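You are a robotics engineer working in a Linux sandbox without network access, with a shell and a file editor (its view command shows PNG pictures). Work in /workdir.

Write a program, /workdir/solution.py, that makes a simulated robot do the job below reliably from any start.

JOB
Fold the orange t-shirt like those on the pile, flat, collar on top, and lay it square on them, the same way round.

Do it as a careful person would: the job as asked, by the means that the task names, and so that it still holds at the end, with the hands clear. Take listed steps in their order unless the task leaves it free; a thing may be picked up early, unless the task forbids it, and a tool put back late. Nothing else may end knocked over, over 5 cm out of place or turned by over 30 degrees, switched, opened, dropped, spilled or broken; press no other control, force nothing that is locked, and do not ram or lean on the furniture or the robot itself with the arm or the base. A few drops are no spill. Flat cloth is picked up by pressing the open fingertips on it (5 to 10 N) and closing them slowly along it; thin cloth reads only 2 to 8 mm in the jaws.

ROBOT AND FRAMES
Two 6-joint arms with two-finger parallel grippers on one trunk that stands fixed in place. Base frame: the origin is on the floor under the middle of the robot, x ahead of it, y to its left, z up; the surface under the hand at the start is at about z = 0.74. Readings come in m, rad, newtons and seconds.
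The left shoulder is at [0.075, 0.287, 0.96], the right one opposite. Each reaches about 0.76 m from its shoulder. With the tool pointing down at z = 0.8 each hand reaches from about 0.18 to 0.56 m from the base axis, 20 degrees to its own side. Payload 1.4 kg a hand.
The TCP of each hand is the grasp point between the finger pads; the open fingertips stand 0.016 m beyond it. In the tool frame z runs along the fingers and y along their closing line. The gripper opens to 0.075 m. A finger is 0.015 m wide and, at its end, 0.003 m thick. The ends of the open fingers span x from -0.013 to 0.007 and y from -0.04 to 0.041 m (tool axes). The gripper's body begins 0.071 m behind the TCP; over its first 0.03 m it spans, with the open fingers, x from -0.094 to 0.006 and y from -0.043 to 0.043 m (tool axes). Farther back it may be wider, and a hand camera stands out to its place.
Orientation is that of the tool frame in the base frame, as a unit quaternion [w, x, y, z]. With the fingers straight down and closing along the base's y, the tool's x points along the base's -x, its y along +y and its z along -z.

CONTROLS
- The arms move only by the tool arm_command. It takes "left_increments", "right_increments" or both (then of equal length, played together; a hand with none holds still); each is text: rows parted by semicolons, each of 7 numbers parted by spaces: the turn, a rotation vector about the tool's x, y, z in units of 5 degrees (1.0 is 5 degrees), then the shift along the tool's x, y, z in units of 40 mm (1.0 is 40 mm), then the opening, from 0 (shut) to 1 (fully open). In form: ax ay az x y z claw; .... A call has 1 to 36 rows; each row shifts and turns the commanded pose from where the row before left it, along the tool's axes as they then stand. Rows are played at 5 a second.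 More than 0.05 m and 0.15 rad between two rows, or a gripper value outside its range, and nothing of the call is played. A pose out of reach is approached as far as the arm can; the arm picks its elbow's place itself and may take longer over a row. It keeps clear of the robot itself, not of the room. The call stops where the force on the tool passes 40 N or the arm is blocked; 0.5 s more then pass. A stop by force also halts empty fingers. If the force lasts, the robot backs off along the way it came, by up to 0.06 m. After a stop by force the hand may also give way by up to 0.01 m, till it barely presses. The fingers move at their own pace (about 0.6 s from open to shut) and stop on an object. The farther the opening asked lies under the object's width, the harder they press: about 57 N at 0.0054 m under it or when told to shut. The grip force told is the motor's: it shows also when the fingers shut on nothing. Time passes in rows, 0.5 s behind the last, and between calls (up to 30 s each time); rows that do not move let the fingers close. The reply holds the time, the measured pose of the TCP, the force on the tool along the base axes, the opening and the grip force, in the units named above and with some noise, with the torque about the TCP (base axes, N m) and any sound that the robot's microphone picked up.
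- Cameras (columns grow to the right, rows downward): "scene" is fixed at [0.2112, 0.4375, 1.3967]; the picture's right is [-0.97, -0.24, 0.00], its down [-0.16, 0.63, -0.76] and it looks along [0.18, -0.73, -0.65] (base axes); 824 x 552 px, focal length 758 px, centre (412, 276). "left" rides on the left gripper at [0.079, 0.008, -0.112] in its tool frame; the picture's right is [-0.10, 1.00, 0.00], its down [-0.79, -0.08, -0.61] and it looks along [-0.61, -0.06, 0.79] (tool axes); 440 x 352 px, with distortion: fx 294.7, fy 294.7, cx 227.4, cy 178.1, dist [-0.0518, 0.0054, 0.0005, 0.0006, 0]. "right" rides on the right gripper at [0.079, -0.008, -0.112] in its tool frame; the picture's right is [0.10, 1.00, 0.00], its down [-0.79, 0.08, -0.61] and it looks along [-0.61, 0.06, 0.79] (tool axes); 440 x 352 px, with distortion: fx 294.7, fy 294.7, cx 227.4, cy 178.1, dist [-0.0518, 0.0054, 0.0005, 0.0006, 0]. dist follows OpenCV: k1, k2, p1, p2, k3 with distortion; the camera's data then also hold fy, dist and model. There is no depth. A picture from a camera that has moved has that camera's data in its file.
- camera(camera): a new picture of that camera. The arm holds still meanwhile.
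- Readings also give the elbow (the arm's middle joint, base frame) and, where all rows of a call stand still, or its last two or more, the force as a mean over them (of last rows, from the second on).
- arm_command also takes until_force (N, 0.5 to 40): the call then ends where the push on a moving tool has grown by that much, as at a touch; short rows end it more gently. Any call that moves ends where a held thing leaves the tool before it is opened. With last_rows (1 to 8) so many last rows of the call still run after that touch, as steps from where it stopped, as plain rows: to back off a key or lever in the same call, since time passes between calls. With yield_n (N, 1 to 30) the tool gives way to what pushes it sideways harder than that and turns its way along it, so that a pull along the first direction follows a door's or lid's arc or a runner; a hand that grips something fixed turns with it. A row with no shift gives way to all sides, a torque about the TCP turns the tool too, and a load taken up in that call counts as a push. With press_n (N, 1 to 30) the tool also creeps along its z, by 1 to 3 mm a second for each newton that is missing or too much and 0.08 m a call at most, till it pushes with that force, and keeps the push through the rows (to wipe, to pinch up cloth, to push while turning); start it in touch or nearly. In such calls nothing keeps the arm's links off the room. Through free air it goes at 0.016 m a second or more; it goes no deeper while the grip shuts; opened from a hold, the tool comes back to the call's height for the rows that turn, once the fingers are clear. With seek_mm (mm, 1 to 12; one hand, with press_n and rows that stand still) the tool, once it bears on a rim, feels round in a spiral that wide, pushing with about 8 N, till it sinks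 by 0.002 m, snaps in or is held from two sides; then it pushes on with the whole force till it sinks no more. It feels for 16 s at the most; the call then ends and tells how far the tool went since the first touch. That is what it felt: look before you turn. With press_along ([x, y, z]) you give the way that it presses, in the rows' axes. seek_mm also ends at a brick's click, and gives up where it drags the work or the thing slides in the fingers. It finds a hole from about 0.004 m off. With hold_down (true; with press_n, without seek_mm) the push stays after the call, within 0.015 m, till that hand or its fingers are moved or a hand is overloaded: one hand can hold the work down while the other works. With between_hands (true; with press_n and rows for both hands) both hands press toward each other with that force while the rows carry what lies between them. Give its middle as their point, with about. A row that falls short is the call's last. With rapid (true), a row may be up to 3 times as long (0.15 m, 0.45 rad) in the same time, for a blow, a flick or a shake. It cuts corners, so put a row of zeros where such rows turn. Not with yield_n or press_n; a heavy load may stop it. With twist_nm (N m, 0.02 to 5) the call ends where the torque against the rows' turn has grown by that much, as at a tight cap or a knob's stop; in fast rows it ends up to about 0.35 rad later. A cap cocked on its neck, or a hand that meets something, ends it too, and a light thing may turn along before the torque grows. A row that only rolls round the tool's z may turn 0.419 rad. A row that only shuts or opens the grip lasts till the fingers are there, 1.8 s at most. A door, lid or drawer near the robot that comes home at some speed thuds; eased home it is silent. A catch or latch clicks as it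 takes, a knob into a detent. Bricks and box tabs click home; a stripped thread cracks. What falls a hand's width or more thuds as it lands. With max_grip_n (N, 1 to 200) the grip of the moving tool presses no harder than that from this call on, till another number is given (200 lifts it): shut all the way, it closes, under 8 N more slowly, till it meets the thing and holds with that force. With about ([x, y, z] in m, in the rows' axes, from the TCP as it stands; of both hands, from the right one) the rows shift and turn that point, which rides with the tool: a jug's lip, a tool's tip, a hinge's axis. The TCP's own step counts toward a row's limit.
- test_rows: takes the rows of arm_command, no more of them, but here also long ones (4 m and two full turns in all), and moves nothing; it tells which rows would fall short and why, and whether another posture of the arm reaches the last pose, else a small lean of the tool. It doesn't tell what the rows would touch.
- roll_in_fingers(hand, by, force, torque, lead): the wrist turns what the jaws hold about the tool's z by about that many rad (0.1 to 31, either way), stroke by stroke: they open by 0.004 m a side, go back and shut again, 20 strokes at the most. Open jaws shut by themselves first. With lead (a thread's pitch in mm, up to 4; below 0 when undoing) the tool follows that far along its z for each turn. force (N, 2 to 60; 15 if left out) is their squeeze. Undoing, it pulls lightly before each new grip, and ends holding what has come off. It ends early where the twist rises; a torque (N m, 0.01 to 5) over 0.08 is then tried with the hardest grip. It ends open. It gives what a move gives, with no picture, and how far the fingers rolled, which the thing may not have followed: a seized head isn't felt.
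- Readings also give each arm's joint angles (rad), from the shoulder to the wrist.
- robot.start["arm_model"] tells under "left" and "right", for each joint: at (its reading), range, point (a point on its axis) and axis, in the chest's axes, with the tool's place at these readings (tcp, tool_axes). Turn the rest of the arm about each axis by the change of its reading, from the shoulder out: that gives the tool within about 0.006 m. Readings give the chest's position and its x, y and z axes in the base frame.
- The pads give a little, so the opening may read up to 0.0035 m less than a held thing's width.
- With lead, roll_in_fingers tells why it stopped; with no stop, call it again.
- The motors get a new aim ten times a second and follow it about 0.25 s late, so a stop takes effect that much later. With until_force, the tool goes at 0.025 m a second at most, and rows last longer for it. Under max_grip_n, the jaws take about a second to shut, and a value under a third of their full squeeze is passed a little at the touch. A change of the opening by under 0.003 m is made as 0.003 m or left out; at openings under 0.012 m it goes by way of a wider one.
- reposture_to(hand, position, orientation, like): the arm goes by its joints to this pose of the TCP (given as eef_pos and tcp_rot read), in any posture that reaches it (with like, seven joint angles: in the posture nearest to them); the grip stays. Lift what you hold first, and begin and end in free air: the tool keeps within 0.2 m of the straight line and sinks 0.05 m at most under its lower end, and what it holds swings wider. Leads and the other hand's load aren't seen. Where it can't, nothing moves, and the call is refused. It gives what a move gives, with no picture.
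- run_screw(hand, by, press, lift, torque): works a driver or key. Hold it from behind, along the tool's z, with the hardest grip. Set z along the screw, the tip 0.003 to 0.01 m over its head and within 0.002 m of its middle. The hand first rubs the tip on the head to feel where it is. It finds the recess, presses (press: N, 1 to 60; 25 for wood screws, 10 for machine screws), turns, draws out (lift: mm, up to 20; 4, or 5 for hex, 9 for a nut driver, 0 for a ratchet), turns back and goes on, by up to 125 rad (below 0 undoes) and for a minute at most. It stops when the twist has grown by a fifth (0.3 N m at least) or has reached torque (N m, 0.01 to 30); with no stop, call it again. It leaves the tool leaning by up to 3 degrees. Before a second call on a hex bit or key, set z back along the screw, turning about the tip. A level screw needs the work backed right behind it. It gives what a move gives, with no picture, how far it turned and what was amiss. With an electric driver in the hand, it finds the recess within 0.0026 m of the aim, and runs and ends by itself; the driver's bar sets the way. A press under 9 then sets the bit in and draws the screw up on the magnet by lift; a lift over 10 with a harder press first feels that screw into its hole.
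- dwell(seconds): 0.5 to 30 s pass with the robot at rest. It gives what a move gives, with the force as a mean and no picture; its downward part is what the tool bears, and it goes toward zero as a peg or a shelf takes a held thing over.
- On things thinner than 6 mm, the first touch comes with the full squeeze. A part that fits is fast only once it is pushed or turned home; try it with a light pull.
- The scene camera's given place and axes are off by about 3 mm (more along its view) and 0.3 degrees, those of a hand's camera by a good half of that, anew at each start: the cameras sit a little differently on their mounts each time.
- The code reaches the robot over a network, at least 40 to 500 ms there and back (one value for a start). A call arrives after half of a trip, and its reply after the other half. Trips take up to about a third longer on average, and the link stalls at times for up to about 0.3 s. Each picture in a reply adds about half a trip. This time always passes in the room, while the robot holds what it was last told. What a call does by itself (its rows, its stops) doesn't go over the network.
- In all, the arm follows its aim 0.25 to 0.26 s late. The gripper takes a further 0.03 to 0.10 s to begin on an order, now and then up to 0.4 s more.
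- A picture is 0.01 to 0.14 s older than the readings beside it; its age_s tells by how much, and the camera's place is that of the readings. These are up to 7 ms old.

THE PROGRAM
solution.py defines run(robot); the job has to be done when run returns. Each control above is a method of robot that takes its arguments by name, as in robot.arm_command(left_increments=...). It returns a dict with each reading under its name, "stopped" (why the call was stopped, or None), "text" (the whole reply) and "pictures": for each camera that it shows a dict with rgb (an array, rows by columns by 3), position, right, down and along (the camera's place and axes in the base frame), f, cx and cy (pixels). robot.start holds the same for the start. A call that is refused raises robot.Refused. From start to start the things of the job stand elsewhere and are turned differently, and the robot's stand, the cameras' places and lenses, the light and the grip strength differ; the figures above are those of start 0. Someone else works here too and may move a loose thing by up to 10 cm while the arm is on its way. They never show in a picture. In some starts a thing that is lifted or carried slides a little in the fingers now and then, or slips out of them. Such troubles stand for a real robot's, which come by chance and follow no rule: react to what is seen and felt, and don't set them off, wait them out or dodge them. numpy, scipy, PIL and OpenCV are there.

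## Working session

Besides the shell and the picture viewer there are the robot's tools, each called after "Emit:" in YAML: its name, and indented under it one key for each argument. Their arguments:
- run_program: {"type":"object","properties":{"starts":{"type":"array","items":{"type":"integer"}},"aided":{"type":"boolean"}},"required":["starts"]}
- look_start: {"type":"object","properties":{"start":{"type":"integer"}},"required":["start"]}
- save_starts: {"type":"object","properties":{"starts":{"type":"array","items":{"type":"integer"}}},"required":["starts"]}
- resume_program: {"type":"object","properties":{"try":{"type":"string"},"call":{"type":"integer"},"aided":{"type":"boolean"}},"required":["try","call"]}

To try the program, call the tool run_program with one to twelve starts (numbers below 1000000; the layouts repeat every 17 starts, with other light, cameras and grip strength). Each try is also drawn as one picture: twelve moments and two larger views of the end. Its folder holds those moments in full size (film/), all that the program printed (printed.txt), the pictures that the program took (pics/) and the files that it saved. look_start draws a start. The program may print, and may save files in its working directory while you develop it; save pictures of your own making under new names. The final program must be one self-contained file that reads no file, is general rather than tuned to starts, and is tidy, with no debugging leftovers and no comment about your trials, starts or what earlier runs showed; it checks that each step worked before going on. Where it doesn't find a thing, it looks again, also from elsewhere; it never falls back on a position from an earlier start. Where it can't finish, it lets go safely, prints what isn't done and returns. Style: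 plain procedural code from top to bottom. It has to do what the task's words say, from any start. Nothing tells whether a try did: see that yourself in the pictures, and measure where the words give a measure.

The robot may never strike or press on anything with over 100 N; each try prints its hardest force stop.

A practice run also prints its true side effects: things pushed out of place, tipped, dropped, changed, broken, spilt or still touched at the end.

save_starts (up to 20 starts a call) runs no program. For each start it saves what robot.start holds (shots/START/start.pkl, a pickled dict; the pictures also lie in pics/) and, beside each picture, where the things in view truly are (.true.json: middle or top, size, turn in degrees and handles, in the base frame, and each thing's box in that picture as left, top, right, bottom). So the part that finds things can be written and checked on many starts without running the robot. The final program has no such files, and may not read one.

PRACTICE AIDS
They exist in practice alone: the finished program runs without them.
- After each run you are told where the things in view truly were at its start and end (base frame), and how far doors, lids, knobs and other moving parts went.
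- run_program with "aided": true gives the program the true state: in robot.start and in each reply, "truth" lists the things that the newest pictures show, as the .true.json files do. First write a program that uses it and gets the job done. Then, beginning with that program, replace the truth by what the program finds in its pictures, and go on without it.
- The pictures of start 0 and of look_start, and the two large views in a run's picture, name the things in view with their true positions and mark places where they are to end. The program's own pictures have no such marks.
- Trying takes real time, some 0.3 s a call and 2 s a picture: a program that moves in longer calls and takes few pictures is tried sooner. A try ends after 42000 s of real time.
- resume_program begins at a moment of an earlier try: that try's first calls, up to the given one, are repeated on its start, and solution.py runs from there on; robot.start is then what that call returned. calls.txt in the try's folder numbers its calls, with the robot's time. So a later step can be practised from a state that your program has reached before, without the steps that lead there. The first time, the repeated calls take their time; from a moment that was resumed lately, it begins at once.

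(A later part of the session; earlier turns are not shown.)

View /tmp/m0.png

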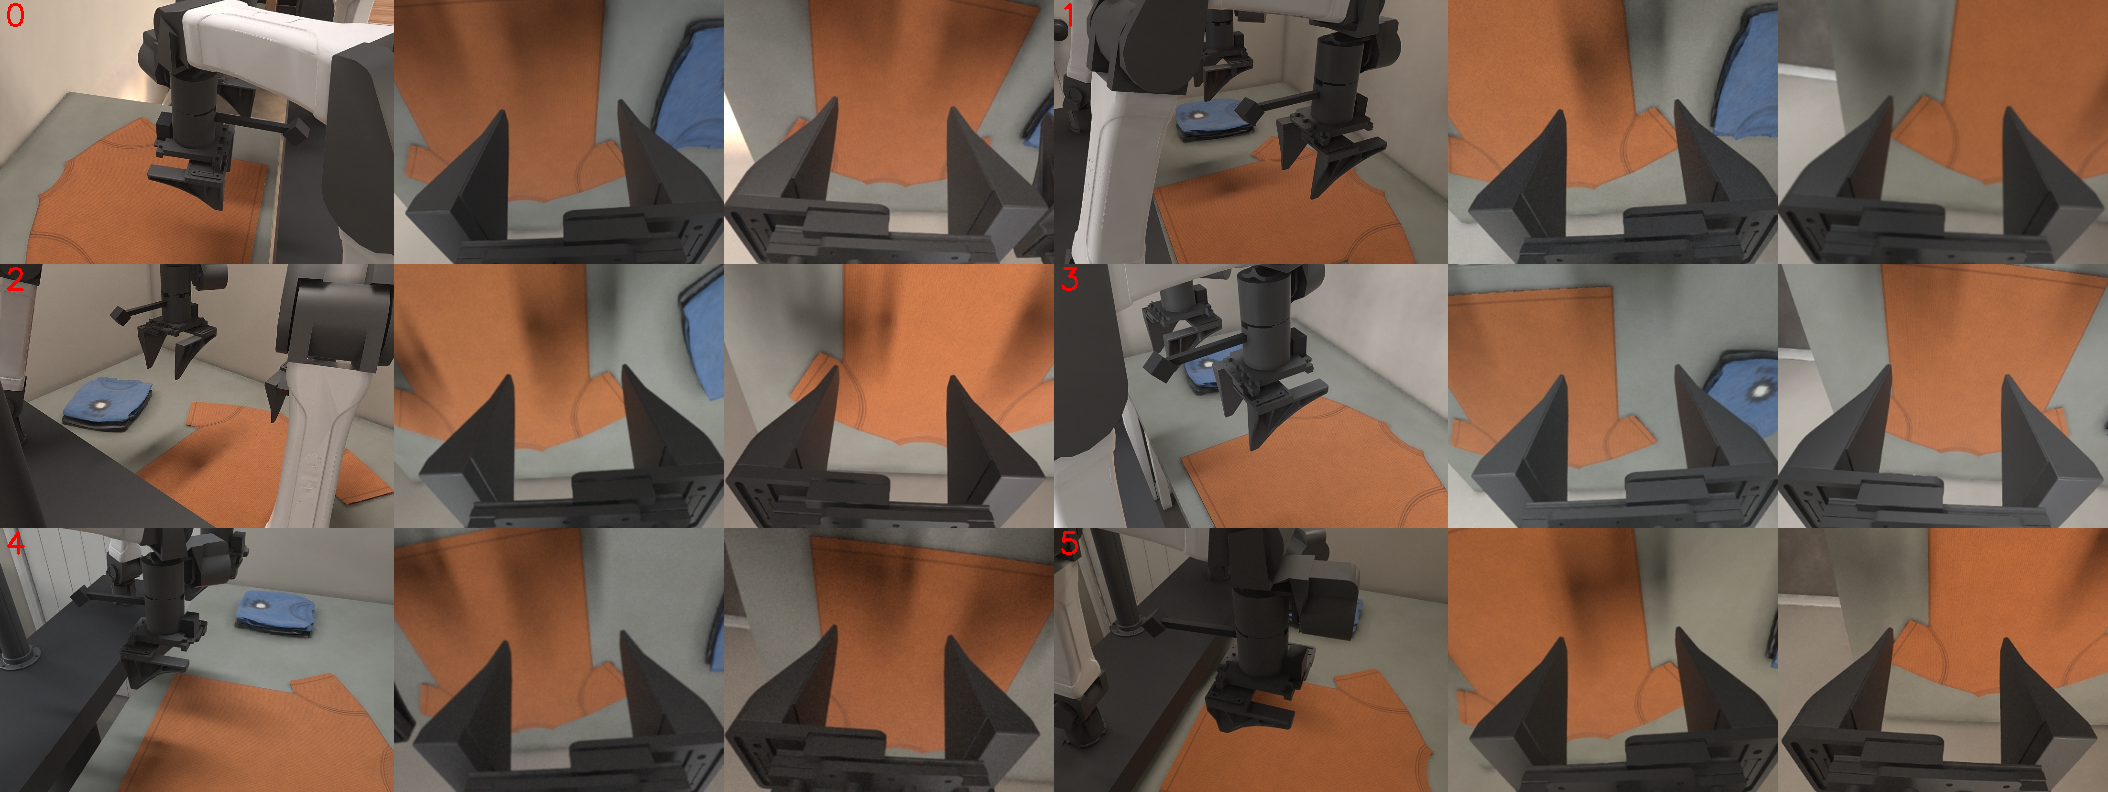

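View /tmp/m1.png

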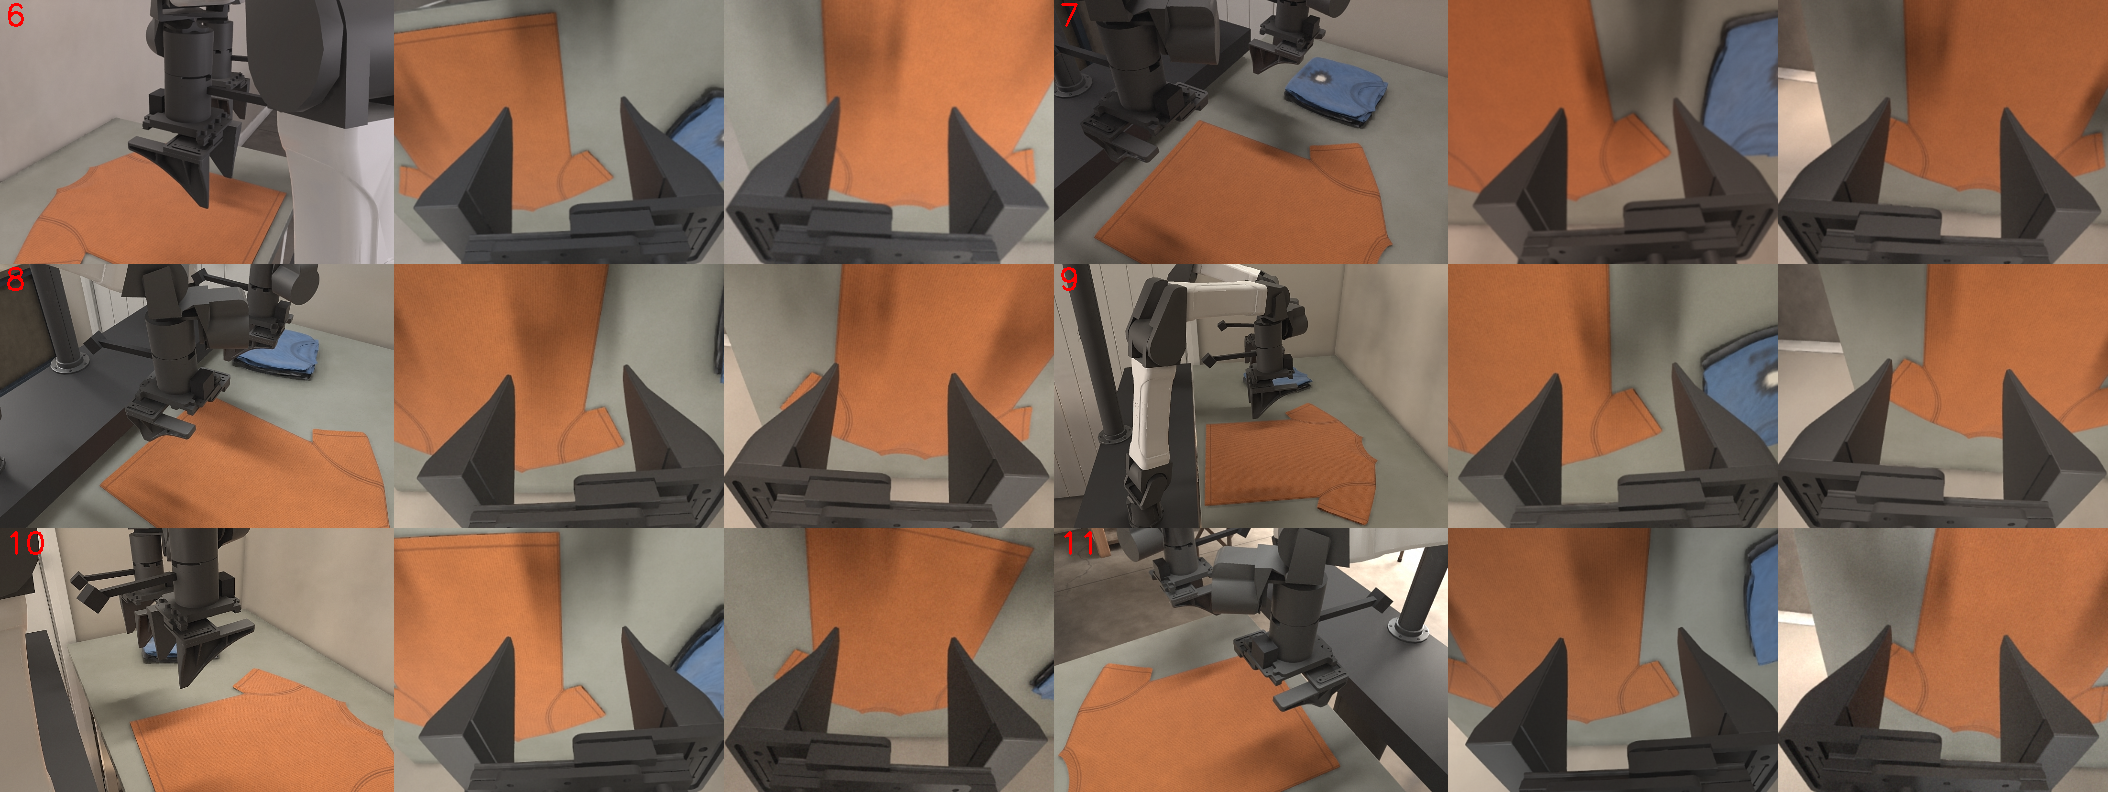

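View /tmp/m2.png

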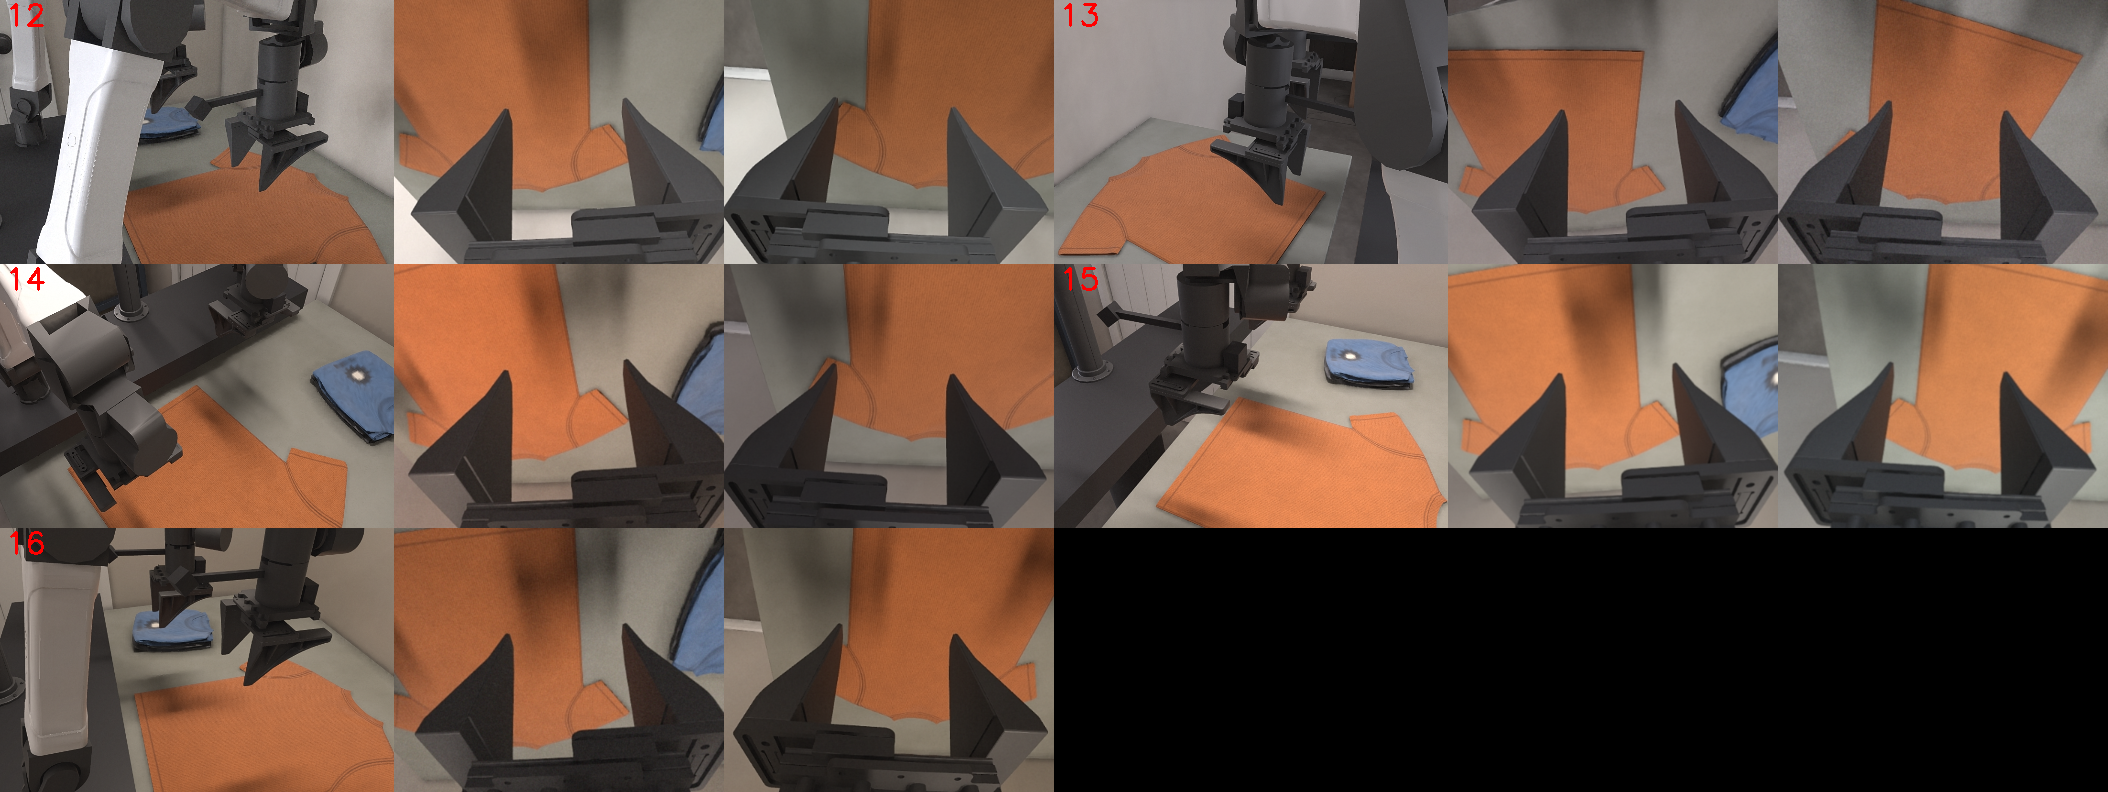

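```bash
mkdir -p /workdir/dev; cd /workdir/dev; cat > kin.py <<'EOF'
import numpy as np, pickle
from scipy.spatial.transform import Rotation as Rot
def fk(m, q, chest=np.array([0,0,0.96]), links=False):
    R=np.eye(3); t=np.zeros(3); pts=[]; axes=[]
    for a,p,ax,qi in zip(m['at'],m['point'],m['axis'],q):
        p=np.array(p); ax=np.array(ax)
        pts.append(R@p+t+chest); axes.append(R@ax)
        Q=Rot.from_rotvec(ax*(qi-a)).as_matrix()
        t=t+R@(p-Q@p); R=R@Q
    P=R@np.array(m['tcp'])+t+chest; T=R@np.array(m['tool_axes']).T
    return (P,T,np.array(pts),np.array(axes)) if links else (P,T)
def ik(m,P,T,q0=None,n=60):
    q=np.array(m['at'] if q0 is None else q0,float); lo,hi=np.array(m['range']).T
    for _ in range(n):
        p,R,pts,ax=fk(m,q,links=True)
        e=np.r_[P-p,0.2*Rot.from_matrix(T@R.T).as_rotvec()]
        if np.linalg.norm(e)<2e-4: break
        J=np.vstack([np.cross(ax,p-pts).T,0.2*ax.T])
        d=J.T@np.linalg.solve(J@J.T+2e-4*np.eye(6),e)
        d*=min(1,0.4/np.abs(d).max())
        q=np.clip(q+d,lo,hi)
    return q,np.linalg.norm(e)
DOWN=np.diag([-1.,1,-1])
def tool(yaw,tilt,tdir=None):
    # yaw about z; fingertips lean by tilt toward azimuth tdir
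    tdir=yaw if tdir is None else tdir
    y,t,d=np.radians([yaw,tilt,tdir])
    return Rot.from_rotvec(t*np.array([np.sin(d),-np.cos(d),0])).as_matrix()@Rot.from_euler('z',y).as_matrix()@DOWN
if __name__=='__main__':
    s=pickle.load(open('../shots/0/start.pkl','rb')); m=s['arm_model']['left']
    print(fk(m,m['at']))
    print(fk(m,[0,0,0,1.57,0,1.5708,0],links=True))
    for yaw in (0,45,90,-45,-90):
      for tilt in (0,15,30,45,60):
        ok=[r for r in np.arange(0.1,0.85,0.01) if ik(m,np.array([0.06+r,0.3,0.756]),tool(yaw,tilt,0))[1]<1e-3]
        print(yaw,tilt,np.round([min(ok),max(ok)],2) if ok else None)
    for z in (0.85,0.95,1.05,1.15,1.25):
      for tilt in (-30,-15,0,30,60,90):
        ok=[r for r in np.arange(0.1,0.85,0.02) if ik(m,np.array([0.06+r,0.3,z]),tool(0,tilt,0))[1]<1e-3]
        print('z',z,tilt,np.round([min(ok),max(ok)],2) if ok else None)
EOF
python3 kin.py
```

```text
(array([0.2609, 0.08  , 0.9911]), array([[-9.999e-01,  1.090e-02,  7.000e-04],
       [ 1.090e-02,  9.999e-01, -9.900e-03],
       [-8.000e-04, -9.900e-03, -1.000e+00]]))
(array([0.56525131, 0.2999776 , 1.24039067]), array([[ 9.31427157e-04, -6.08014864e-05,  1.00004881e+00],
       [ 9.92598334e-05,  1.00000841e+00,  6.93381189e-05],
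       [-9.99959290e-01,  9.12877522e-05,  9.39357739e-04]]), array([[0.06      , 0.3       , 0.9191    ],
       [0.07997248, 0.30001296, 0.96      ],
       [0.07997248, 0.30001296, 0.96      ],
       [0.07995016, 0.29999096, 1.22399655],
       [0.3249351 , 0.29995556, 1.28417286],
       [0.39888101, 0.30004824, 1.32373616],
       [0.43423931, 0.29994716, 1.28426211]]), array([[ 0.00000000e+00,  0.00000000e+00, -1.00000000e+00],
       [-3.77555777e-06,  1.00000416e+00,  0.00000000e+00],
       [ 0.00000000e+00,  0.00000000e+00,  0.00000000e+00],
       [-3.77555777e-06,  1.00000416e+00, -1.37085313e-17],
       [-3.77555777e-06,  1.00000416e+00, -1.72720803e-17],
       [-9.20060021e-04, -3.47372531e-09,  1.00002894e+00],
       [-1.00004881e+00, -6.93381189e-05, -9.39357739e-04]]))
0 0 [0.1  0.49]
0 15 [0.12 0.55]
0 30 [0.19 0.61]
0 45 [0.25 0.67]
0 60 [0.32 0.72]
45 0 [0.1 0.5]
45 15 [0.13 0.56]
45 30 [0.2  0.62]
45 45 [0.25 0.68]
45 60 [0.1  0.72]
90 0 [0.1  0.53]
90 15 [0.16 0.59]
90 30 [0.22 0.65]
90 45 [0.26 0.7 ]
90 60 [0.1  0.73]
-45 0 [0.1 0.5]
-45 15 [0.13 0.56]
-45 30 [0.2  0.62]
-45 45 [0.25 0.68]
-45 60 [0.1  0.72]
-90 0 [0.1  0.53]
-90 15 [0.16 0.59]
-90 30 [0.22 0.65]
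-90 45 [0.26 0.7 ]
-90 60 [0.1  0.73]
z 0.85 -30 [0.1 0.3]
z 0.85 -15 [0.1 0.4]
z 0.85 0 [0.1  0.46]
z 0.85 30 [0.1 0.6]
z 0.85 60 [0.28 0.72]
z 0.85 90 [0.54 0.76]
z 0.95 -30 [0.1  0.16]
z 0.95 -15 [0.1 0.3]
z 0.95 0 [0.1 0.4]
z 0.95 30 [0.1  0.56]
z 0.95 60 [0.16 0.7 ]
z 0.95 90 [0.34 0.76]
z 1.05 -30 None
z 1.05 -15 None
z 1.05 0 None
z 1.05 30 [0.1 0.5]
z 1.05 60 [0.1  0.66]
z 1.05 90 [0.22 0.74]
z 1.15 -30 None
z 1.15 -15 None
z 1.15 0 None
z 1.15 30 [0.22 0.36]
z 1.15 60 [0.1  0.58]
z 1.15 90 [0.12 0.72]
z 1.25 -30 None
z 1.25 -15 None
z 1.25 0 None
z 1.25 30 None
z 1.25 60 [0.14 0.46]
z 1.25 90 [0.1  0.64]
```

```bash
cd /workdir; python3 -c "
import pickle,numpy as np,cv2,json
out=[]
for i in range(17):
    s=pickle.load(open(f'shots/{i}/start.pkl','rb'))
    p=s['pictures']['scene']
    print(i,np.round(p['position'],2),np.round(p['along'],2),round(p['f']),p['rgb'].shape, s['left_eef_pos'],s['right_eef_pos'], s['chest position'])
    # top-down rectification
    xs=np.arange(0.9,0.0,-0.003); ys=np.arange(0.7,-0.6,-0.003)
    X,Y=np.meshgrid(xs,ys,indexing='ij')
    D=np.stack([X,Y,np.full_like(X,0.742)],-1)-p['position']
    z=D@p['along']; u=p['cx']+p['f']*(D@p['right'])/z; v=p['cy']+p['f']*(D@p['down'])/z
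    im=cv2.remap(p['rgb'],u.astype('f4'),v.astype('f4'),cv2.INTER_LINEAR)
    cv2.putText(im,str(i),(5,25),0,1,(255,0,0),2)
    for x in (0.1,0.2,0.4,0.6,0.8): cv2.line(im,(0,int((0.9-x)/0.003)),(20,int((0.9-x)/0.003)),(255,255,0),1)
    out.append(im)
out+= [np.zeros_like(im)]*3
cv2.imwrite('/tmp/top.png',np.vstack([np.hstack(out[j:j+4]) for j in range(0,20,4)])[...,::-1])
"
```

```text
0 [0.21 0.44 1.4 ] [ 0.18 -0.73 -0.65] 758 (552, 824, 3) [0.2611, 0.0799, 0.9911] [0.25, -0.1096, 1.0188] [-0.0001, 0.0001, 0.96]
1 [ 0.13 -0.58  1.29] [ 0.34  0.8  -0.5 ] 758 (552, 824, 3) [0.3124, 0.1199, 0.9893] [0.3564, -0.2203, 0.98] [0.0001, -0.0, 0.9601]
2 [-0.14 -0.36  1.31] [ 0.66  0.55 -0.51] 758 (552, 824, 3) [0.3173, 0.1083, 0.9918] [0.3595, -0.164, 0.9527] [0.0, -0.0, 0.9599]
3 [ 0.12 -0.5   1.34] [ 0.38  0.7  -0.6 ] 758 (552, 824, 3) [0.2603, 0.0827, 1.0053] [0.2841, -0.1762, 1.0257] [-0.0, -0.0001, 0.96]
4 [ 0.5  -0.48  1.32] [-0.23  0.76 -0.61] 758 (552, 824, 3) [0.3021, 0.147, 1.0086] [0.27, -0.0511, 0.9524] [-0.0001, 0.0, 0.9601]
5 [ 0.46 -0.58  1.37] [-0.25  0.71 -0.66] 758 (552, 824, 3) [0.2726, 0.0338, 0.9524] [0.3322, -0.2734, 1.0068] [0.0, 0.0, 0.96]
6 [0.1  0.45 1.26] [ 0.42 -0.8  -0.44] 758 (552, 824, 3) [0.2627, 0.0794, 0.9908] [0.3457, -0.1918, 0.9525] [-0.0001, -0.0, 0.96]
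7 [ 0.64 -0.36  1.36] [-0.38  0.61 -0.7 ] 758 (552, 824, 3) [0.3423, 0.1965, 0.9529] [0.3104, -0.1284, 0.9969] [-0.0001, 0.0001, 0.9599]
8 [ 0.57 -0.45  1.34] [-0.4   0.65 -0.64] 758 (552, 824, 3) [0.3093, 0.1308, 0.9524] [0.3086, -0.1286, 0.953] [0.0001, 0.0, 0.9599]
9 [ 0.19 -0.84  1.43] [ 0.14  0.86 -0.5 ] 758 (552, 824, 3) [0.3494, 0.1843, 0.9526] [0.3041, -0.142, 1.003] [0.0001, 0.0001, 0.96]
10 [ 0.13 -0.55  1.26] [ 0.39  0.78 -0.49] 758 (552, 824, 3) [0.3164, 0.1069, 0.9528] [0.296, -0.155, 1.0144] [0.0, -0.0002, 0.96]
11 [0.57 0.38 1.38] [-0.35 -0.62 -0.7 ] 758 (552, 824, 3) [0.3181, 0.1075, 0.9837] [0.3423, -0.1974, 0.9525] [-0.0, -0.0, 0.9601]
12 [ 0.08 -0.57  1.24] [ 0.39  0.82 -0.42] 758 (552, 824, 3) [0.3014, 0.1437, 0.9729] [0.3585, -0.1665, 0.9524] [-0.0, -0.0001, 0.96]
13 [0.17 0.46 1.31] [ 0.31 -0.82 -0.49] 758 (552, 824, 3) [0.2705, 0.0495, 0.9963] [0.2932, -0.1602, 1.0207] [-0.0001, -0.0001, 0.9599]
14 [ 0.65 -0.33  1.44] [-0.5   0.38 -0.78] 758 (552, 824, 3) [0.2655, 0.0714, 0.9901] [0.3594, -0.2542, 0.952] [0.0001, -0.0001, 0.96]
15 [ 0.56 -0.49  1.33] [-0.31  0.72 -0.62] 758 (552, 824, 3) [0.3004, 0.1458, 1.0003] [0.3025, -0.146, 0.9989] [-0.0001, 0.0, 0.9599]
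16 [ 0.15 -0.62  1.28] [ 0.24  0.81 -0.54] 758 (552, 824, 3) [0.2675, 0.0531, 0.953] [0.3253, -0.2249, 1.0043] [0.0, 0.0, 0.9601]
```

View /tmp/top.png

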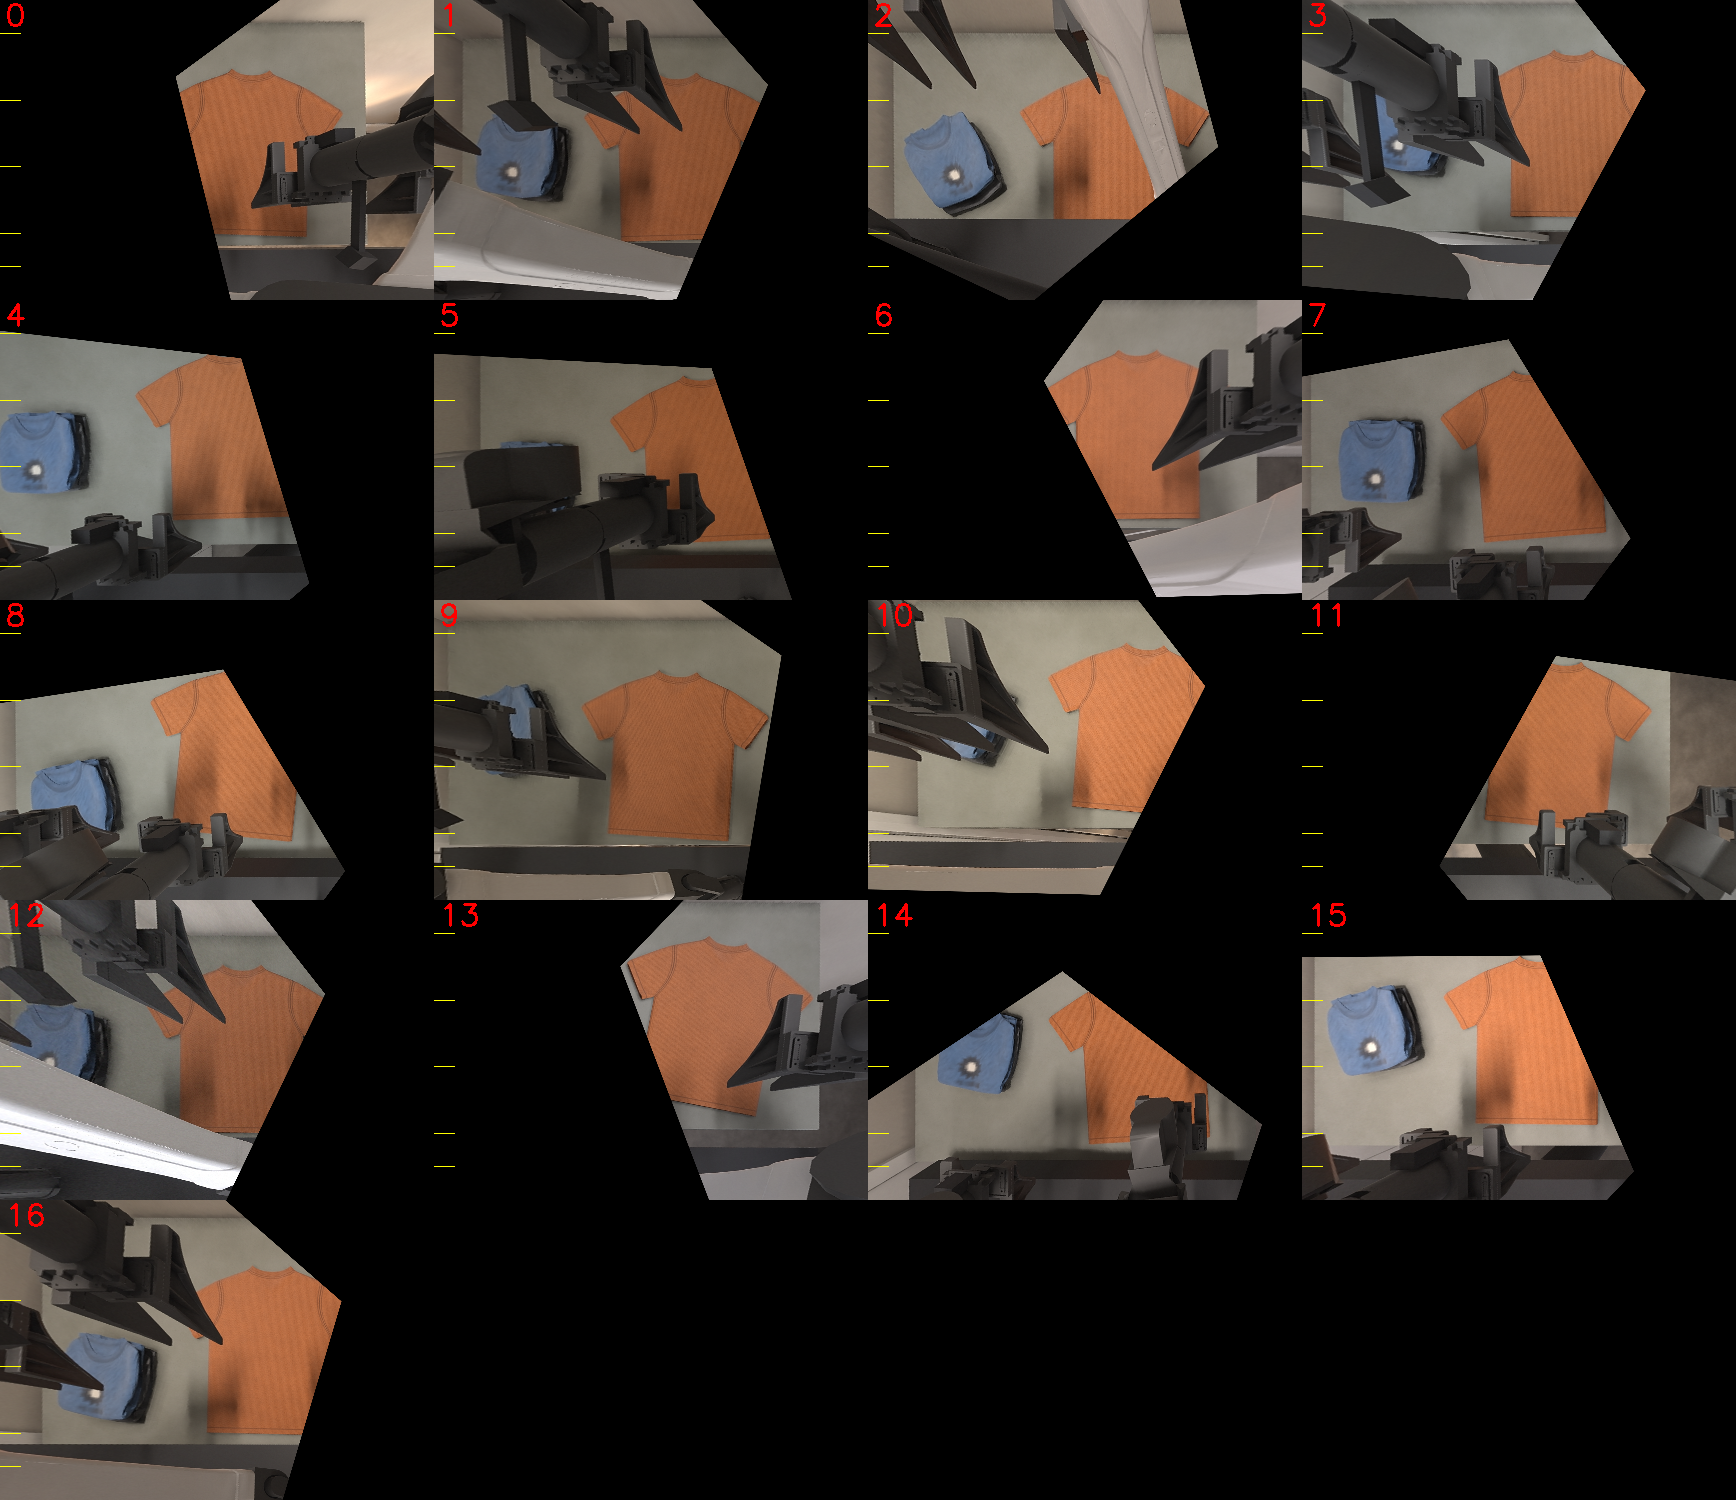

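```bash
cd /workdir/dev; cat > lib0.py <<'EOF'
import time, pickle
import numpy as np, cv2
from scipy.spatial.transform import Rotation as Rot
np.set_printoptions(precision=4, suppress=True, linewidth=160)
DOWN=np.diag([-1.,1,-1])
def tool(yaw,tilt=0,tdir=None):
    tdir=yaw if tdir is None else tdir
    y,t,d=np.radians([yaw,tilt,tdir])
    return Rot.from_rotvec(t*np.array([np.sin(d),-np.cos(d),0])).as_matrix()@Rot.from_euler('z',y).as_matrix()@DOWN
def quat(q): return Rot.from_quat([q[1],q[2],q[3],q[0]]).as_matrix()
class S: pass
def init(robot):
    S.robot=robot; S.last=robot.start; S.n=0; S.t0=time.time()
    S.cmd={h:[np.array(robot.start[h+'_eef_pos']),quat(robot.start[h+'_tcp_rot']),min(1,robot.start[h+'_finger_gap']/0.075)] for h in ('left','right')}
    S.log=[]
def pose(h): return np.array(S.last[h+'_eef_pos']),quat(S.last[h+'_tcp_rot'])
def show(tag,hands=('left','right')):
    r=S.last
    for h in hands:
        p,R=pose(h); c=S.cmd[h]
        print(f"[{S.n}] {tag} t={r['t']:.1f} wall={time.time()-S.t0:.0f} {h} p={p} err={(p-c[0])*1000} rot={np.degrees(Rot.from_matrix(R@c[1].T).as_rotvec()).round(1)} F={r[h+'_ft_force']} gap={r[h+'_finger_gap']} gf={r[h+'_finger_force']} stop={r['stopped']}")
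def play(paths,tag='',**kw):
    n=max(len(p) for p in paths.values())
    for i in range(0,n,36):
        args={}
        for h,path in paths.items():
            path=(path+[path[-1]]*(n-len(path)))[i:i+36]; rows=[]
            p,R,g=S.cmd[h]
            for q,Q,g in path:
                w=np.degrees(Rot.from_matrix(R.T@Q).as_rotvec())/5; d=R.T@(np.array(q)-p)/0.04
                rows.append(' '.join(f'{v:.5f}' for v in (*w,*d,g))); p,R=np.array(q,float),Q
            S.cmd[h]=[p,R,g]; args[h+'_increments']=';'.join(rows)
        S.last=S.robot.arm_command(**args,**kw); S.n+=1; keep(tag)
        show(tag,paths.keys())
        if S.last['stopped']: print(S.last['text']); break
    return S.last
def keep(tag):
    S.log.append((tag,{k:v for k,v in S.last.items()}))
def line(a,b,step=0.04,turn=0.13,n=None):
    w=Rot.from_matrix(a[1].T@b[1]).as_rotvec(); d=np.array(b[0])-a[0]
    n=n or max(1,int(np.ceil(max(np.linalg.norm(d)/step,np.linalg.norm(w)/turn))))
    return [(a[0]+d*k/n,a[1]@Rot.from_rotvec(w*k/n).as_matrix(),a[2]+(b[2]-a[2])*k/n) for k in range(1,n+1)]
def go(tag='',step=0.04,n=None,opts={},**goals):
    paths={}
    for h,g in goals.items():
        c=S.cmd[h]; g=[c[i] if i>=len(g) or g[i] is None else g[i] for i in range(3)]; goals[h]=g
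        paths[h]=line(c,g,step,n=n)
    n=max(len(p) for p in paths.values())
    return play({h:line(S.cmd[h],g,n=n) for h,g in goals.items()},tag,**opts)
def cam(c,tag=''):
    r=S.robot.camera(camera=c); S.n+=1; S.log.append((tag+'_'+c,dict(r))); print(f'[{S.n}] cam {c} {tag} wall={time.time()-S.t0:.0f}'); return r['pictures'][c]
def truth(r=None):
    r=r or S.last
    return {t['name']:t for t in r.get('truth',[])}
def dump(): pickle.dump(S.log,open('log.pkl','wb'))
EOF
cat > e1.py <<'EOF'
def run(robot):
    init(robot)
    print(robot.start.get('truth'))
    go('zero',left=(None,),right=(None,),n=1)
    print(S.last['text']); print(S.last.keys(), S.last['pictures'].keys())
    go('zero',left=(None,),n=3)
    go('aside',left=([0.3,0.35,0.95],tool(0)),right=([0.25,-0.40,0.95],tool(0)))
    go('zero',left=(None,),right=(None,),n=1)
    go('zero',left=(None,),right=(None,),n=1)
    cam('scene'); cam('left')
    go('over',left=([0.25,0.10,0.80],tool(0,0),0.6))
    go('touch',left=([0.25,0.10,0.735],),step=0.01,opts=dict(until_force=6))
    print(S.last['text'])
    S.cmd['left'][0]=pose('left')[0]
    go('press',left=(None,),n=5,opts=dict(press_n=7))
    print(S.last['text'])
    go('close',left=(None,None,0),n=10,opts=dict(press_n=7))
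    print(S.last['text'])
    cam('left');cam('scene')
    S.cmd['left'][0]=pose('left')[0]
    go('lift',left=([0.25,0.10,0.86],),step=0.02)
    cam('left');cam('scene')
    go('lift',left=([0.35,0.10,0.96],),step=0.02)
    cam('left');cam('scene');cam('right')
    go('open',left=(None,None,1),n=3)
    cam('scene')
    dump()
EOF
cat lib0.py e1.py > ../solution.py
```

```text
(no output)
```

Emit:
run_program:
  starts: [9]
  aided: true

```text
start 9: the program ran to its end; ended at 29 s after 22 calls; force stops 0; side effects: none; picture: runs/003_start9/film.png
truly, at the start (base frame, m): orange t-shirt middle [0.447, -0.016, 0.742], its own corners (two of the hem, then the upper outer ends) [[0.176, -0.181, 0.742], [0.2, 0.183, 0.742], [0.591, 0.25, 0.743], [0.556, -0.298, 0.743]], the middle of its top edge [0.67, -0.03, 0.742], 100% lying open; folded blue t-shirt middle [0.503, 0.432, 0.771], turned -68.0 degrees; folded grey t-shirt middle [0.504, 0.435, 0.75], turned -70.0 degrees
truly, at the end (base frame, m): orange t-shirt middle [0.452, 0.012, 0.748], its own corners (two of the hem, then the upper outer ends) [[0.232, 0.017, 0.751], [0.308, 0.117, 0.741], [0.567, 0.253, 0.742], [0.518, -0.28, 0.742]], the middle of its top edge [0.655, -0.023, 0.742], 79% lying open; folded blue t-shirt middle [0.503, 0.432, 0.771], turned -68.0 degrees; folded grey t-shirt middle [0.504, 0.435, 0.75], turned -70.0 degrees
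.0 stop=None
t: 13.1
left_eef_pos: [0.246, 0.0999, 0.7584]
left_tcp_rot: [-0.009, 0.002, 1.0, -0.002]
left_ft_force: [1.3, -0.4, 8.7]
left_mean force: [1.85, -0.38, 6.97]
left_torque: [-0.12, -0.03, 0.04]
left_finger_gap: 0.0449
left_finger_force: 0.0
left_joint angles: [0.709, 0.497, 0.0, 2.19, 0.463, 1.555, 0.705]
left_elbow: [0.1711, 0.205, 1.1919]
right_eef_pos: [0.2483, -0.399, 0.9503]
right_tcp_rot: [-0.002, 0.005, 1.0, -0.004]
right_ft_force: [0.7, -0.4, 0.3]
right_mean force: [-0.24, -0.07, -0.08]
right_torque: [0.0, 0.0, -0.01]
right_finger_gap: 0.0751
right_finger_force: 0.0
right_joint angles: [-0.4, -0.066, 0.0, 2.007, 1.201, 1.578, -0.389]
right_elbow: [0.063, -0.3011, 1.2231]
left joints allow a turn about the tool's z of: [1.92, -1.396]
chest position: [0.0001, 0.0001, 0.96]
chest axes: [[1.0, 0.0, 0.0], [0.0, 1.0, 0.0], [0.0, 0.0, 1.0]]
[11] close t=21.4 wall=138 left p=[0.2444 0.0982 0.7583] err=[-1.7 -1.6 -0.6] rot=[-0.8  1.5 -0.3] F=[1.4, -0.6, 8.9] gap=0.0037 gf=18.8 stop=None
t: 21.4
left_eef_pos: [0.2444, 0.0982, 0.7583]
left_tcp_rot: [-0.013, 0.003, 1.0, -0.007]
left_ft_force: [1.4, -0.6, 8.9]
left_mean force: [1.99, -0.72, 8.58]
left_torque: [0.01, 0.02, 0.02]
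left_finger_gap: 0.0037
left_finger_force: 18.8
left_joint angles: [0.71, 0.501, 0.0, 2.19, 0.461, 1.543, 0.705]
left_elbow: [0.1711, 0.204, 1.1921]
right_eef_pos: [0.2483, -0.399, 0.9503]
right_tcp_rot: [-0.002, 0.005, 1.0, -0.004]
right_ft_force: [0.1, -0.1, 0.0]
right_mean force: [0.01, 0.09, -0.16]
right_torque: [-0.02, 0.02, 0.01]
right_finger_gap: 0.0751
right_finger_force: 0.1
right_joint angles: [-0.4, -0.066, 0.0, 2.007, 1.201, 1.578, -0.389]
right_elbow: [0.063, -0.3011, 1.2231]
left joints allow a turn about the tool's z of: [2.094, -1.396]
chest position: [0.0001, 0.0001, 0.96]
chest axes: [[1.0, 0.0, 0.0], [0.0, 1.0, 0.0], [0.0, 0.0, 1.0]]
[12] cam left  wall=141
[13] cam scene  wall=145
[14] lift t=23.7 wall=174 left p=[0.2562 0.0985 0.854 ] err=[ 6.2 -1.5 -6. ] rot=[-0.8  0.2  0.1] F=[0.5, -0.5, -1.8] gap=0.0037 gf=19.4 stop=None
[15] cam left  wall=177
[16] cam scene  wall=181
[17] lift t=26.4 wall=211 left p=[0.3569 0.0966 0.9547] err=[ 6.9 -3.4 -5.3] rot=[-1.  -0.3  0.2] F=[-3.3, 0.7, -1.0] gap=0.0037 gf=18.8 stop=None
[18] cam left  wall=214
[19] cam scene  wall=217
[20] cam right  wall=221
[21] open t=28.9 wall=241 left p=[0.353  0.0998 0.9548] err=[ 3.  -0.2 -5.2] rot=[-0.3  0.7  0. ] F=[2.1, -1.3, 1.0] gap=0.0745 gf=0.0 stop=None
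[22] cam scene  wall=242
```

```bash
cd /workdir/runs/003_start9; ls . pics film; grep -E '^\[' printed.txt | cut -c1-260; cat calls.txt | cut -c1-150; sed -n 1,30p printed.txt | cut -c1-600
```

```text
.:
calls.txt
film
film.png
log.pkl
pics
printed.txt
solution.py

film:
00_0s.png
01_5s.png
02_6s.png
03_6s.png
04_11s.png
05_21s.png
06_22s.png
07_24s.png
08_27s.png
09_27s.png
10_29s.png
11_29s.png

pics:
000_left.json
000_left.png
000_right.json
000_right.png
000_scene.json
000_scene.png
007_scene.json
007_scene.png
008_left.json
008_left.png
015_left.json
015_left.png
016_scene.json
016_scene.png
018_left.json
018_left.png
019_scene.json
019_scene.png
021_left.json
021_left.png
022_scene.json
022_scene.png
023_right.json
023_right.png
025_scene.json
025_scene.png
[{'name': 'orange t-shirt', 'centre': [0.447, -0.016, 0.742], 'corners': [[0.556, -0.298, 0.743], [0.591, 0.25, 0.743], [0.2, 0.183, 0.742], [0.176, -0.181, 0.742]], 'top_z': 0.748, 'own_corners': [[0.176, -0.181, 0.742], [0.2, 0.183, 0.742], [0.591, 0.25, 0.7
[1] zero t=0.8 wall=0 left p=[0.3494 0.1844 0.9526] err=[0.  0.1 0. ] rot=[0. 0. 0.] F=[-0.2, 0.3, 0.9] gap=0.0751 gf=0.1 stop=None
[1] zero t=0.8 wall=0 right p=[ 0.3042 -0.1418  1.003 ] err=[0.1 0.2 0. ] rot=[ 0.  -0.1  0.1] F=[-0.1, 0.0, -1.0] gap=0.0751 gf=0.0 stop=None
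[2] zero t=2.1 wall=1 left p=[0.3494 0.1844 0.9526] err=[0.  0.1 0. ] rot=[0. 0. 0.] F=[-0.6, -0.7, 0.8] gap=0.0751 gf=0.1 stop=None
[3] aside t=4.2 wall=2 left p=[0.2986 0.35   0.9505] err=[-1.4  0.   0.5] rot=[-0.1  0.6  0.5] F=[2.4, 0.4, 0.9] gap=0.0751 gf=0.1 stop=None
[3] aside t=4.2 wall=2 right p=[ 0.2481 -0.3978  0.9506] err=[-1.9  2.2  0.6] rot=[-0.2  0.3 -1.1] F=[-1.2, 0.2, 1.3] gap=0.0751 gf=0.1 stop=None
[4] zero t=5.1 wall=3 left p=[0.2985 0.35   0.9503] err=[-1.5  0.   0.3] rot=[-0.1  0.6  0.5] F=[1.1, -0.3, 0.1] gap=0.0751 gf=0.0 stop=None
[4] zero t=5.1 wall=3 right p=[ 0.2489 -0.3985  0.9504] err=[-1.1  1.5  0.4] rot=[-0.3  0.1 -0.5] F=[0.6, 0.8, 0.9] gap=0.0751 gf=0.0 stop=None
[5] zero t=5.9 wall=3 left p=[0.2985 0.35   0.9503] err=[-1.5  0.   0.3] rot=[-0.1  0.6  0.5] F=[0.6, 0.6, 0.8] gap=0.0751 gf=0.1 stop=None
[5] zero t=5.9 wall=3 right p=[ 0.2488 -0.3985  0.9503] err=[-1.2  1.5  0.3] rot=[-0.3  0.1 -0.5] F=[0.2, -0.1, 1.7] gap=0.0751 gf=0.0 stop=None
[6] cam scene  wall=4
[7] cam left  wall=4
[8] over t=8.6 wall=6 left p=[0.2466 0.1021 0.8017] err=[-3.4  2.1  1.7] rot=[ 0.1  0.9 -1. ] F=[-0.4, 0.6, 0.8] gap=0.0449 gf=0.0 stop=None
[9] touch t=11.5 wall=19 left p=[0.2461 0.0998 0.7589] err=[-3.9 -0.2 23.9] rot=[-0.2  1.  -0.2] F=[0.3, -0.6, 4.0] gap=0.0449 gf=0.1 stop=stopped in row 7 (left hand): the force on the tool changed by as much as was asked; the commanded pose now lies on the r
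[10] press t=13.1 wall=41 left p=[0.246  0.0999 0.7584] err=[-0.1  0.1 -0.5] rot=[-0.2  1.  -0.2] F=[1.3, -0.4, 8.7] gap=0.0449 gf=0.0 stop=None
[11] close t=21.4 wall=138 left p=[0.2444 0.0982 0.7583] err=[-1.7 -1.6 -0.6] rot=[-0.8  1.5 -0.3] F=[1.4, -0.6, 8.9] gap=0.0037 gf=18.8 stop=None
[12] cam left  wall=141
[13] cam scene  wall=145
[14] lift t=23.7 wall=174 left p=[0.2562 0.0985 0.854 ] err=[ 6.2 -1.5 -6. ] rot=[-0.8  0.2  0.1] F=[0.5, -0.5, -1.8] gap=0.0037 gf=19.4 stop=None
[15] cam left  wall=177
[16] cam scene  wall=181
[17] lift t=26.4 wall=211 left p=[0.3569 0.0966 0.9547] err=[ 6.9 -3.4 -5.3] rot=[-1.  -0.3  0.2] F=[-3.3, 0.7, -1.0] gap=0.0037 gf=18.8 stop=None
[18] cam left  wall=214
[19] cam scene  wall=217
[20] cam right  wall=221
[21] open t=28.9 wall=241 left p=[0.353  0.0998 0.9548] err=[ 3.  -0.2 -5.2] rot=[-0.3  0.7  0. ] F=[2.1, -1.3, 1.0] gap=0.0745 gf=0.0 stop=None
[22] cam scene  wall=242
1 0.8 s arm_command
2 2.1 s arm_command
3 4.2 s arm_command
4 5.1 s arm_command
5 5.9 s arm_command
6 6.1 s camera
7 6.3 s camera
8 8.6 s arm_command
9 11.5 s arm_command
10 13.1 s arm_command
11 21.4 s arm_command
12 21.6 s camera
13 21.8 s camera
14 23.7 s arm_command
15 23.9 s camera
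16 24.1 s camera
17 26.4 s arm_command
18 26.6 s camera
19 26.8 s camera
20 27.0 s camera
21 28.9 s arm_command
22 29.1 s camera
[{'name': 'orange t-shirt', 'centre': [0.447, -0.016, 0.742], 'corners': [[0.556, -0.298, 0.743], [0.591, 0.25, 0.743], [0.2, 0.183, 0.742], [0.176, -0.181, 0.742]], 'top_z': 0.748, 'own_corners': [[0.176, -0.181, 0.742], [0.2, 0.183, 0.742], [0.591, 0.25, 0.743], [0.556, -0.298, 0.743]], 'lies_open': 1.0, 'neck': [0.67, -0.03, 0.742]}, {'name': 'folded blue t-shirt', 'centre': [0.503, 0.432, 0.771], 'size': [0.215, 0.244, 0.021], 'yaw': -68.0, 'tilt': 0, 'foot_top_z': [0.761, 0.781]}, {'name': 'folded grey t-shirt', 'centre': [0.504, 0.435, 0.75], 'size': [0.215, 0.244, 0.021], 'yaw': -70.0, 
[1] zero t=0.8 wall=0 left p=[0.3494 0.1844 0.9526] err=[0.  0.1 0. ] rot=[0. 0. 0.] F=[-0.2, 0.3, 0.9] gap=0.0751 gf=0.1 stop=None
[1] zero t=0.8 wall=0 right p=[ 0.3042 -0.1418  1.003 ] err=[0.1 0.2 0. ] rot=[ 0.  -0.1  0.1] F=[-0.1, 0.0, -1.0] gap=0.0751 gf=0.0 stop=None
t: 0.8
left_eef_pos: [0.3494, 0.1844, 0.9526]
left_tcp_rot: [0.003, 0.004, 1.0, -0.005]
left_ft_force: [-0.2, 0.3, 0.9]
left_mean force: [-0.06, -0.13, 0.05]
left_torque: [0.01, 0.01, -0.04]
left_finger_gap: 0.0751
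left_finger_force: 0.1
left_joint angles: [0.332, 0.305, 0.0, 1.58, 1.248, 1.562, 0.323]
left_elbow: [0.154, 0.268, 1.2122]
right_eef_pos: [0.3042, -0.1418, 1.003]
right_tcp_rot: [0.005, -0.006, 1.0, 0.0]
right_ft_force: [-0.1, 0.0, -1.0]
right_mean force: [-0.02, -0.22, -0.18]
right_torque: [-0.03, 0.01, 0.0]
right_finger_gap: 0.0751
right_finger_force: 0.0
right_joint angles: [0.506, 0.215, 0.0, 1.494, 1.424, 1.576, 0.494]
right_elbow: [0.1269, -0.263, 1.2181]
left joints allow a turn about the tool's z of: [2.443, -1.745]
right joints allow a turn about the tool's z of: [1.571, -2.618]
chest position: [0.0001, 0.0001, 0.96]
chest axes: [[1.0, 0.0, 0.0], [0.0, 1.0, 0.0], [0.0, 0.0, 1.0]]
dict_keys(['stopped', 'text', 't', 'left_eef_pos', 'left_tcp_rot', 'left_ft_force', 'left_mean force', 'left_torque', 'left_finger_gap', 'left_finger_force', 'left_joint angles', 'left_elbow', 'right_eef_pos', 'right_tcp_rot', 'right_ft_force', 'right_mean force', 'right_torque', 'right_finger_gap', 'right_finger_force', 'right_joint angles', 'right_elbow', "left joints allow a turn about the tool's z of", "right joints allow a turn about the tool's z of", 'chest position', 'chest axes', 'truth', 'pictures']) dict_keys([])
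[2] zero t=2.1 wall=1 left p=[0.3494 0.1844 0.9526] err=[0.  0.1 0. ] rot=[0. 0. 0.] F=[-0.6, -0.7, 0.8] gap=0.0751 gf=0.1 stop=None
[3] aside t=4.2 wall=2 left p=[0.2986 0.35   0.9505] err=[-1.4  0.   0.5] rot=[-0.1  0.6  0.5] F=[2.4, 0.4, 0.9] gap=0.0751 gf=0.1 stop=None
[3] aside t=4.2 wall=2 right p=[ 0.2481 -0.3978  0.9506] err=[-1.9  2.2  0.6] rot=[-0.2  0.3 -1.1] F=[-1.2, 0.2, 1.3] gap=0.0751 gf=0.1 stop=None
```

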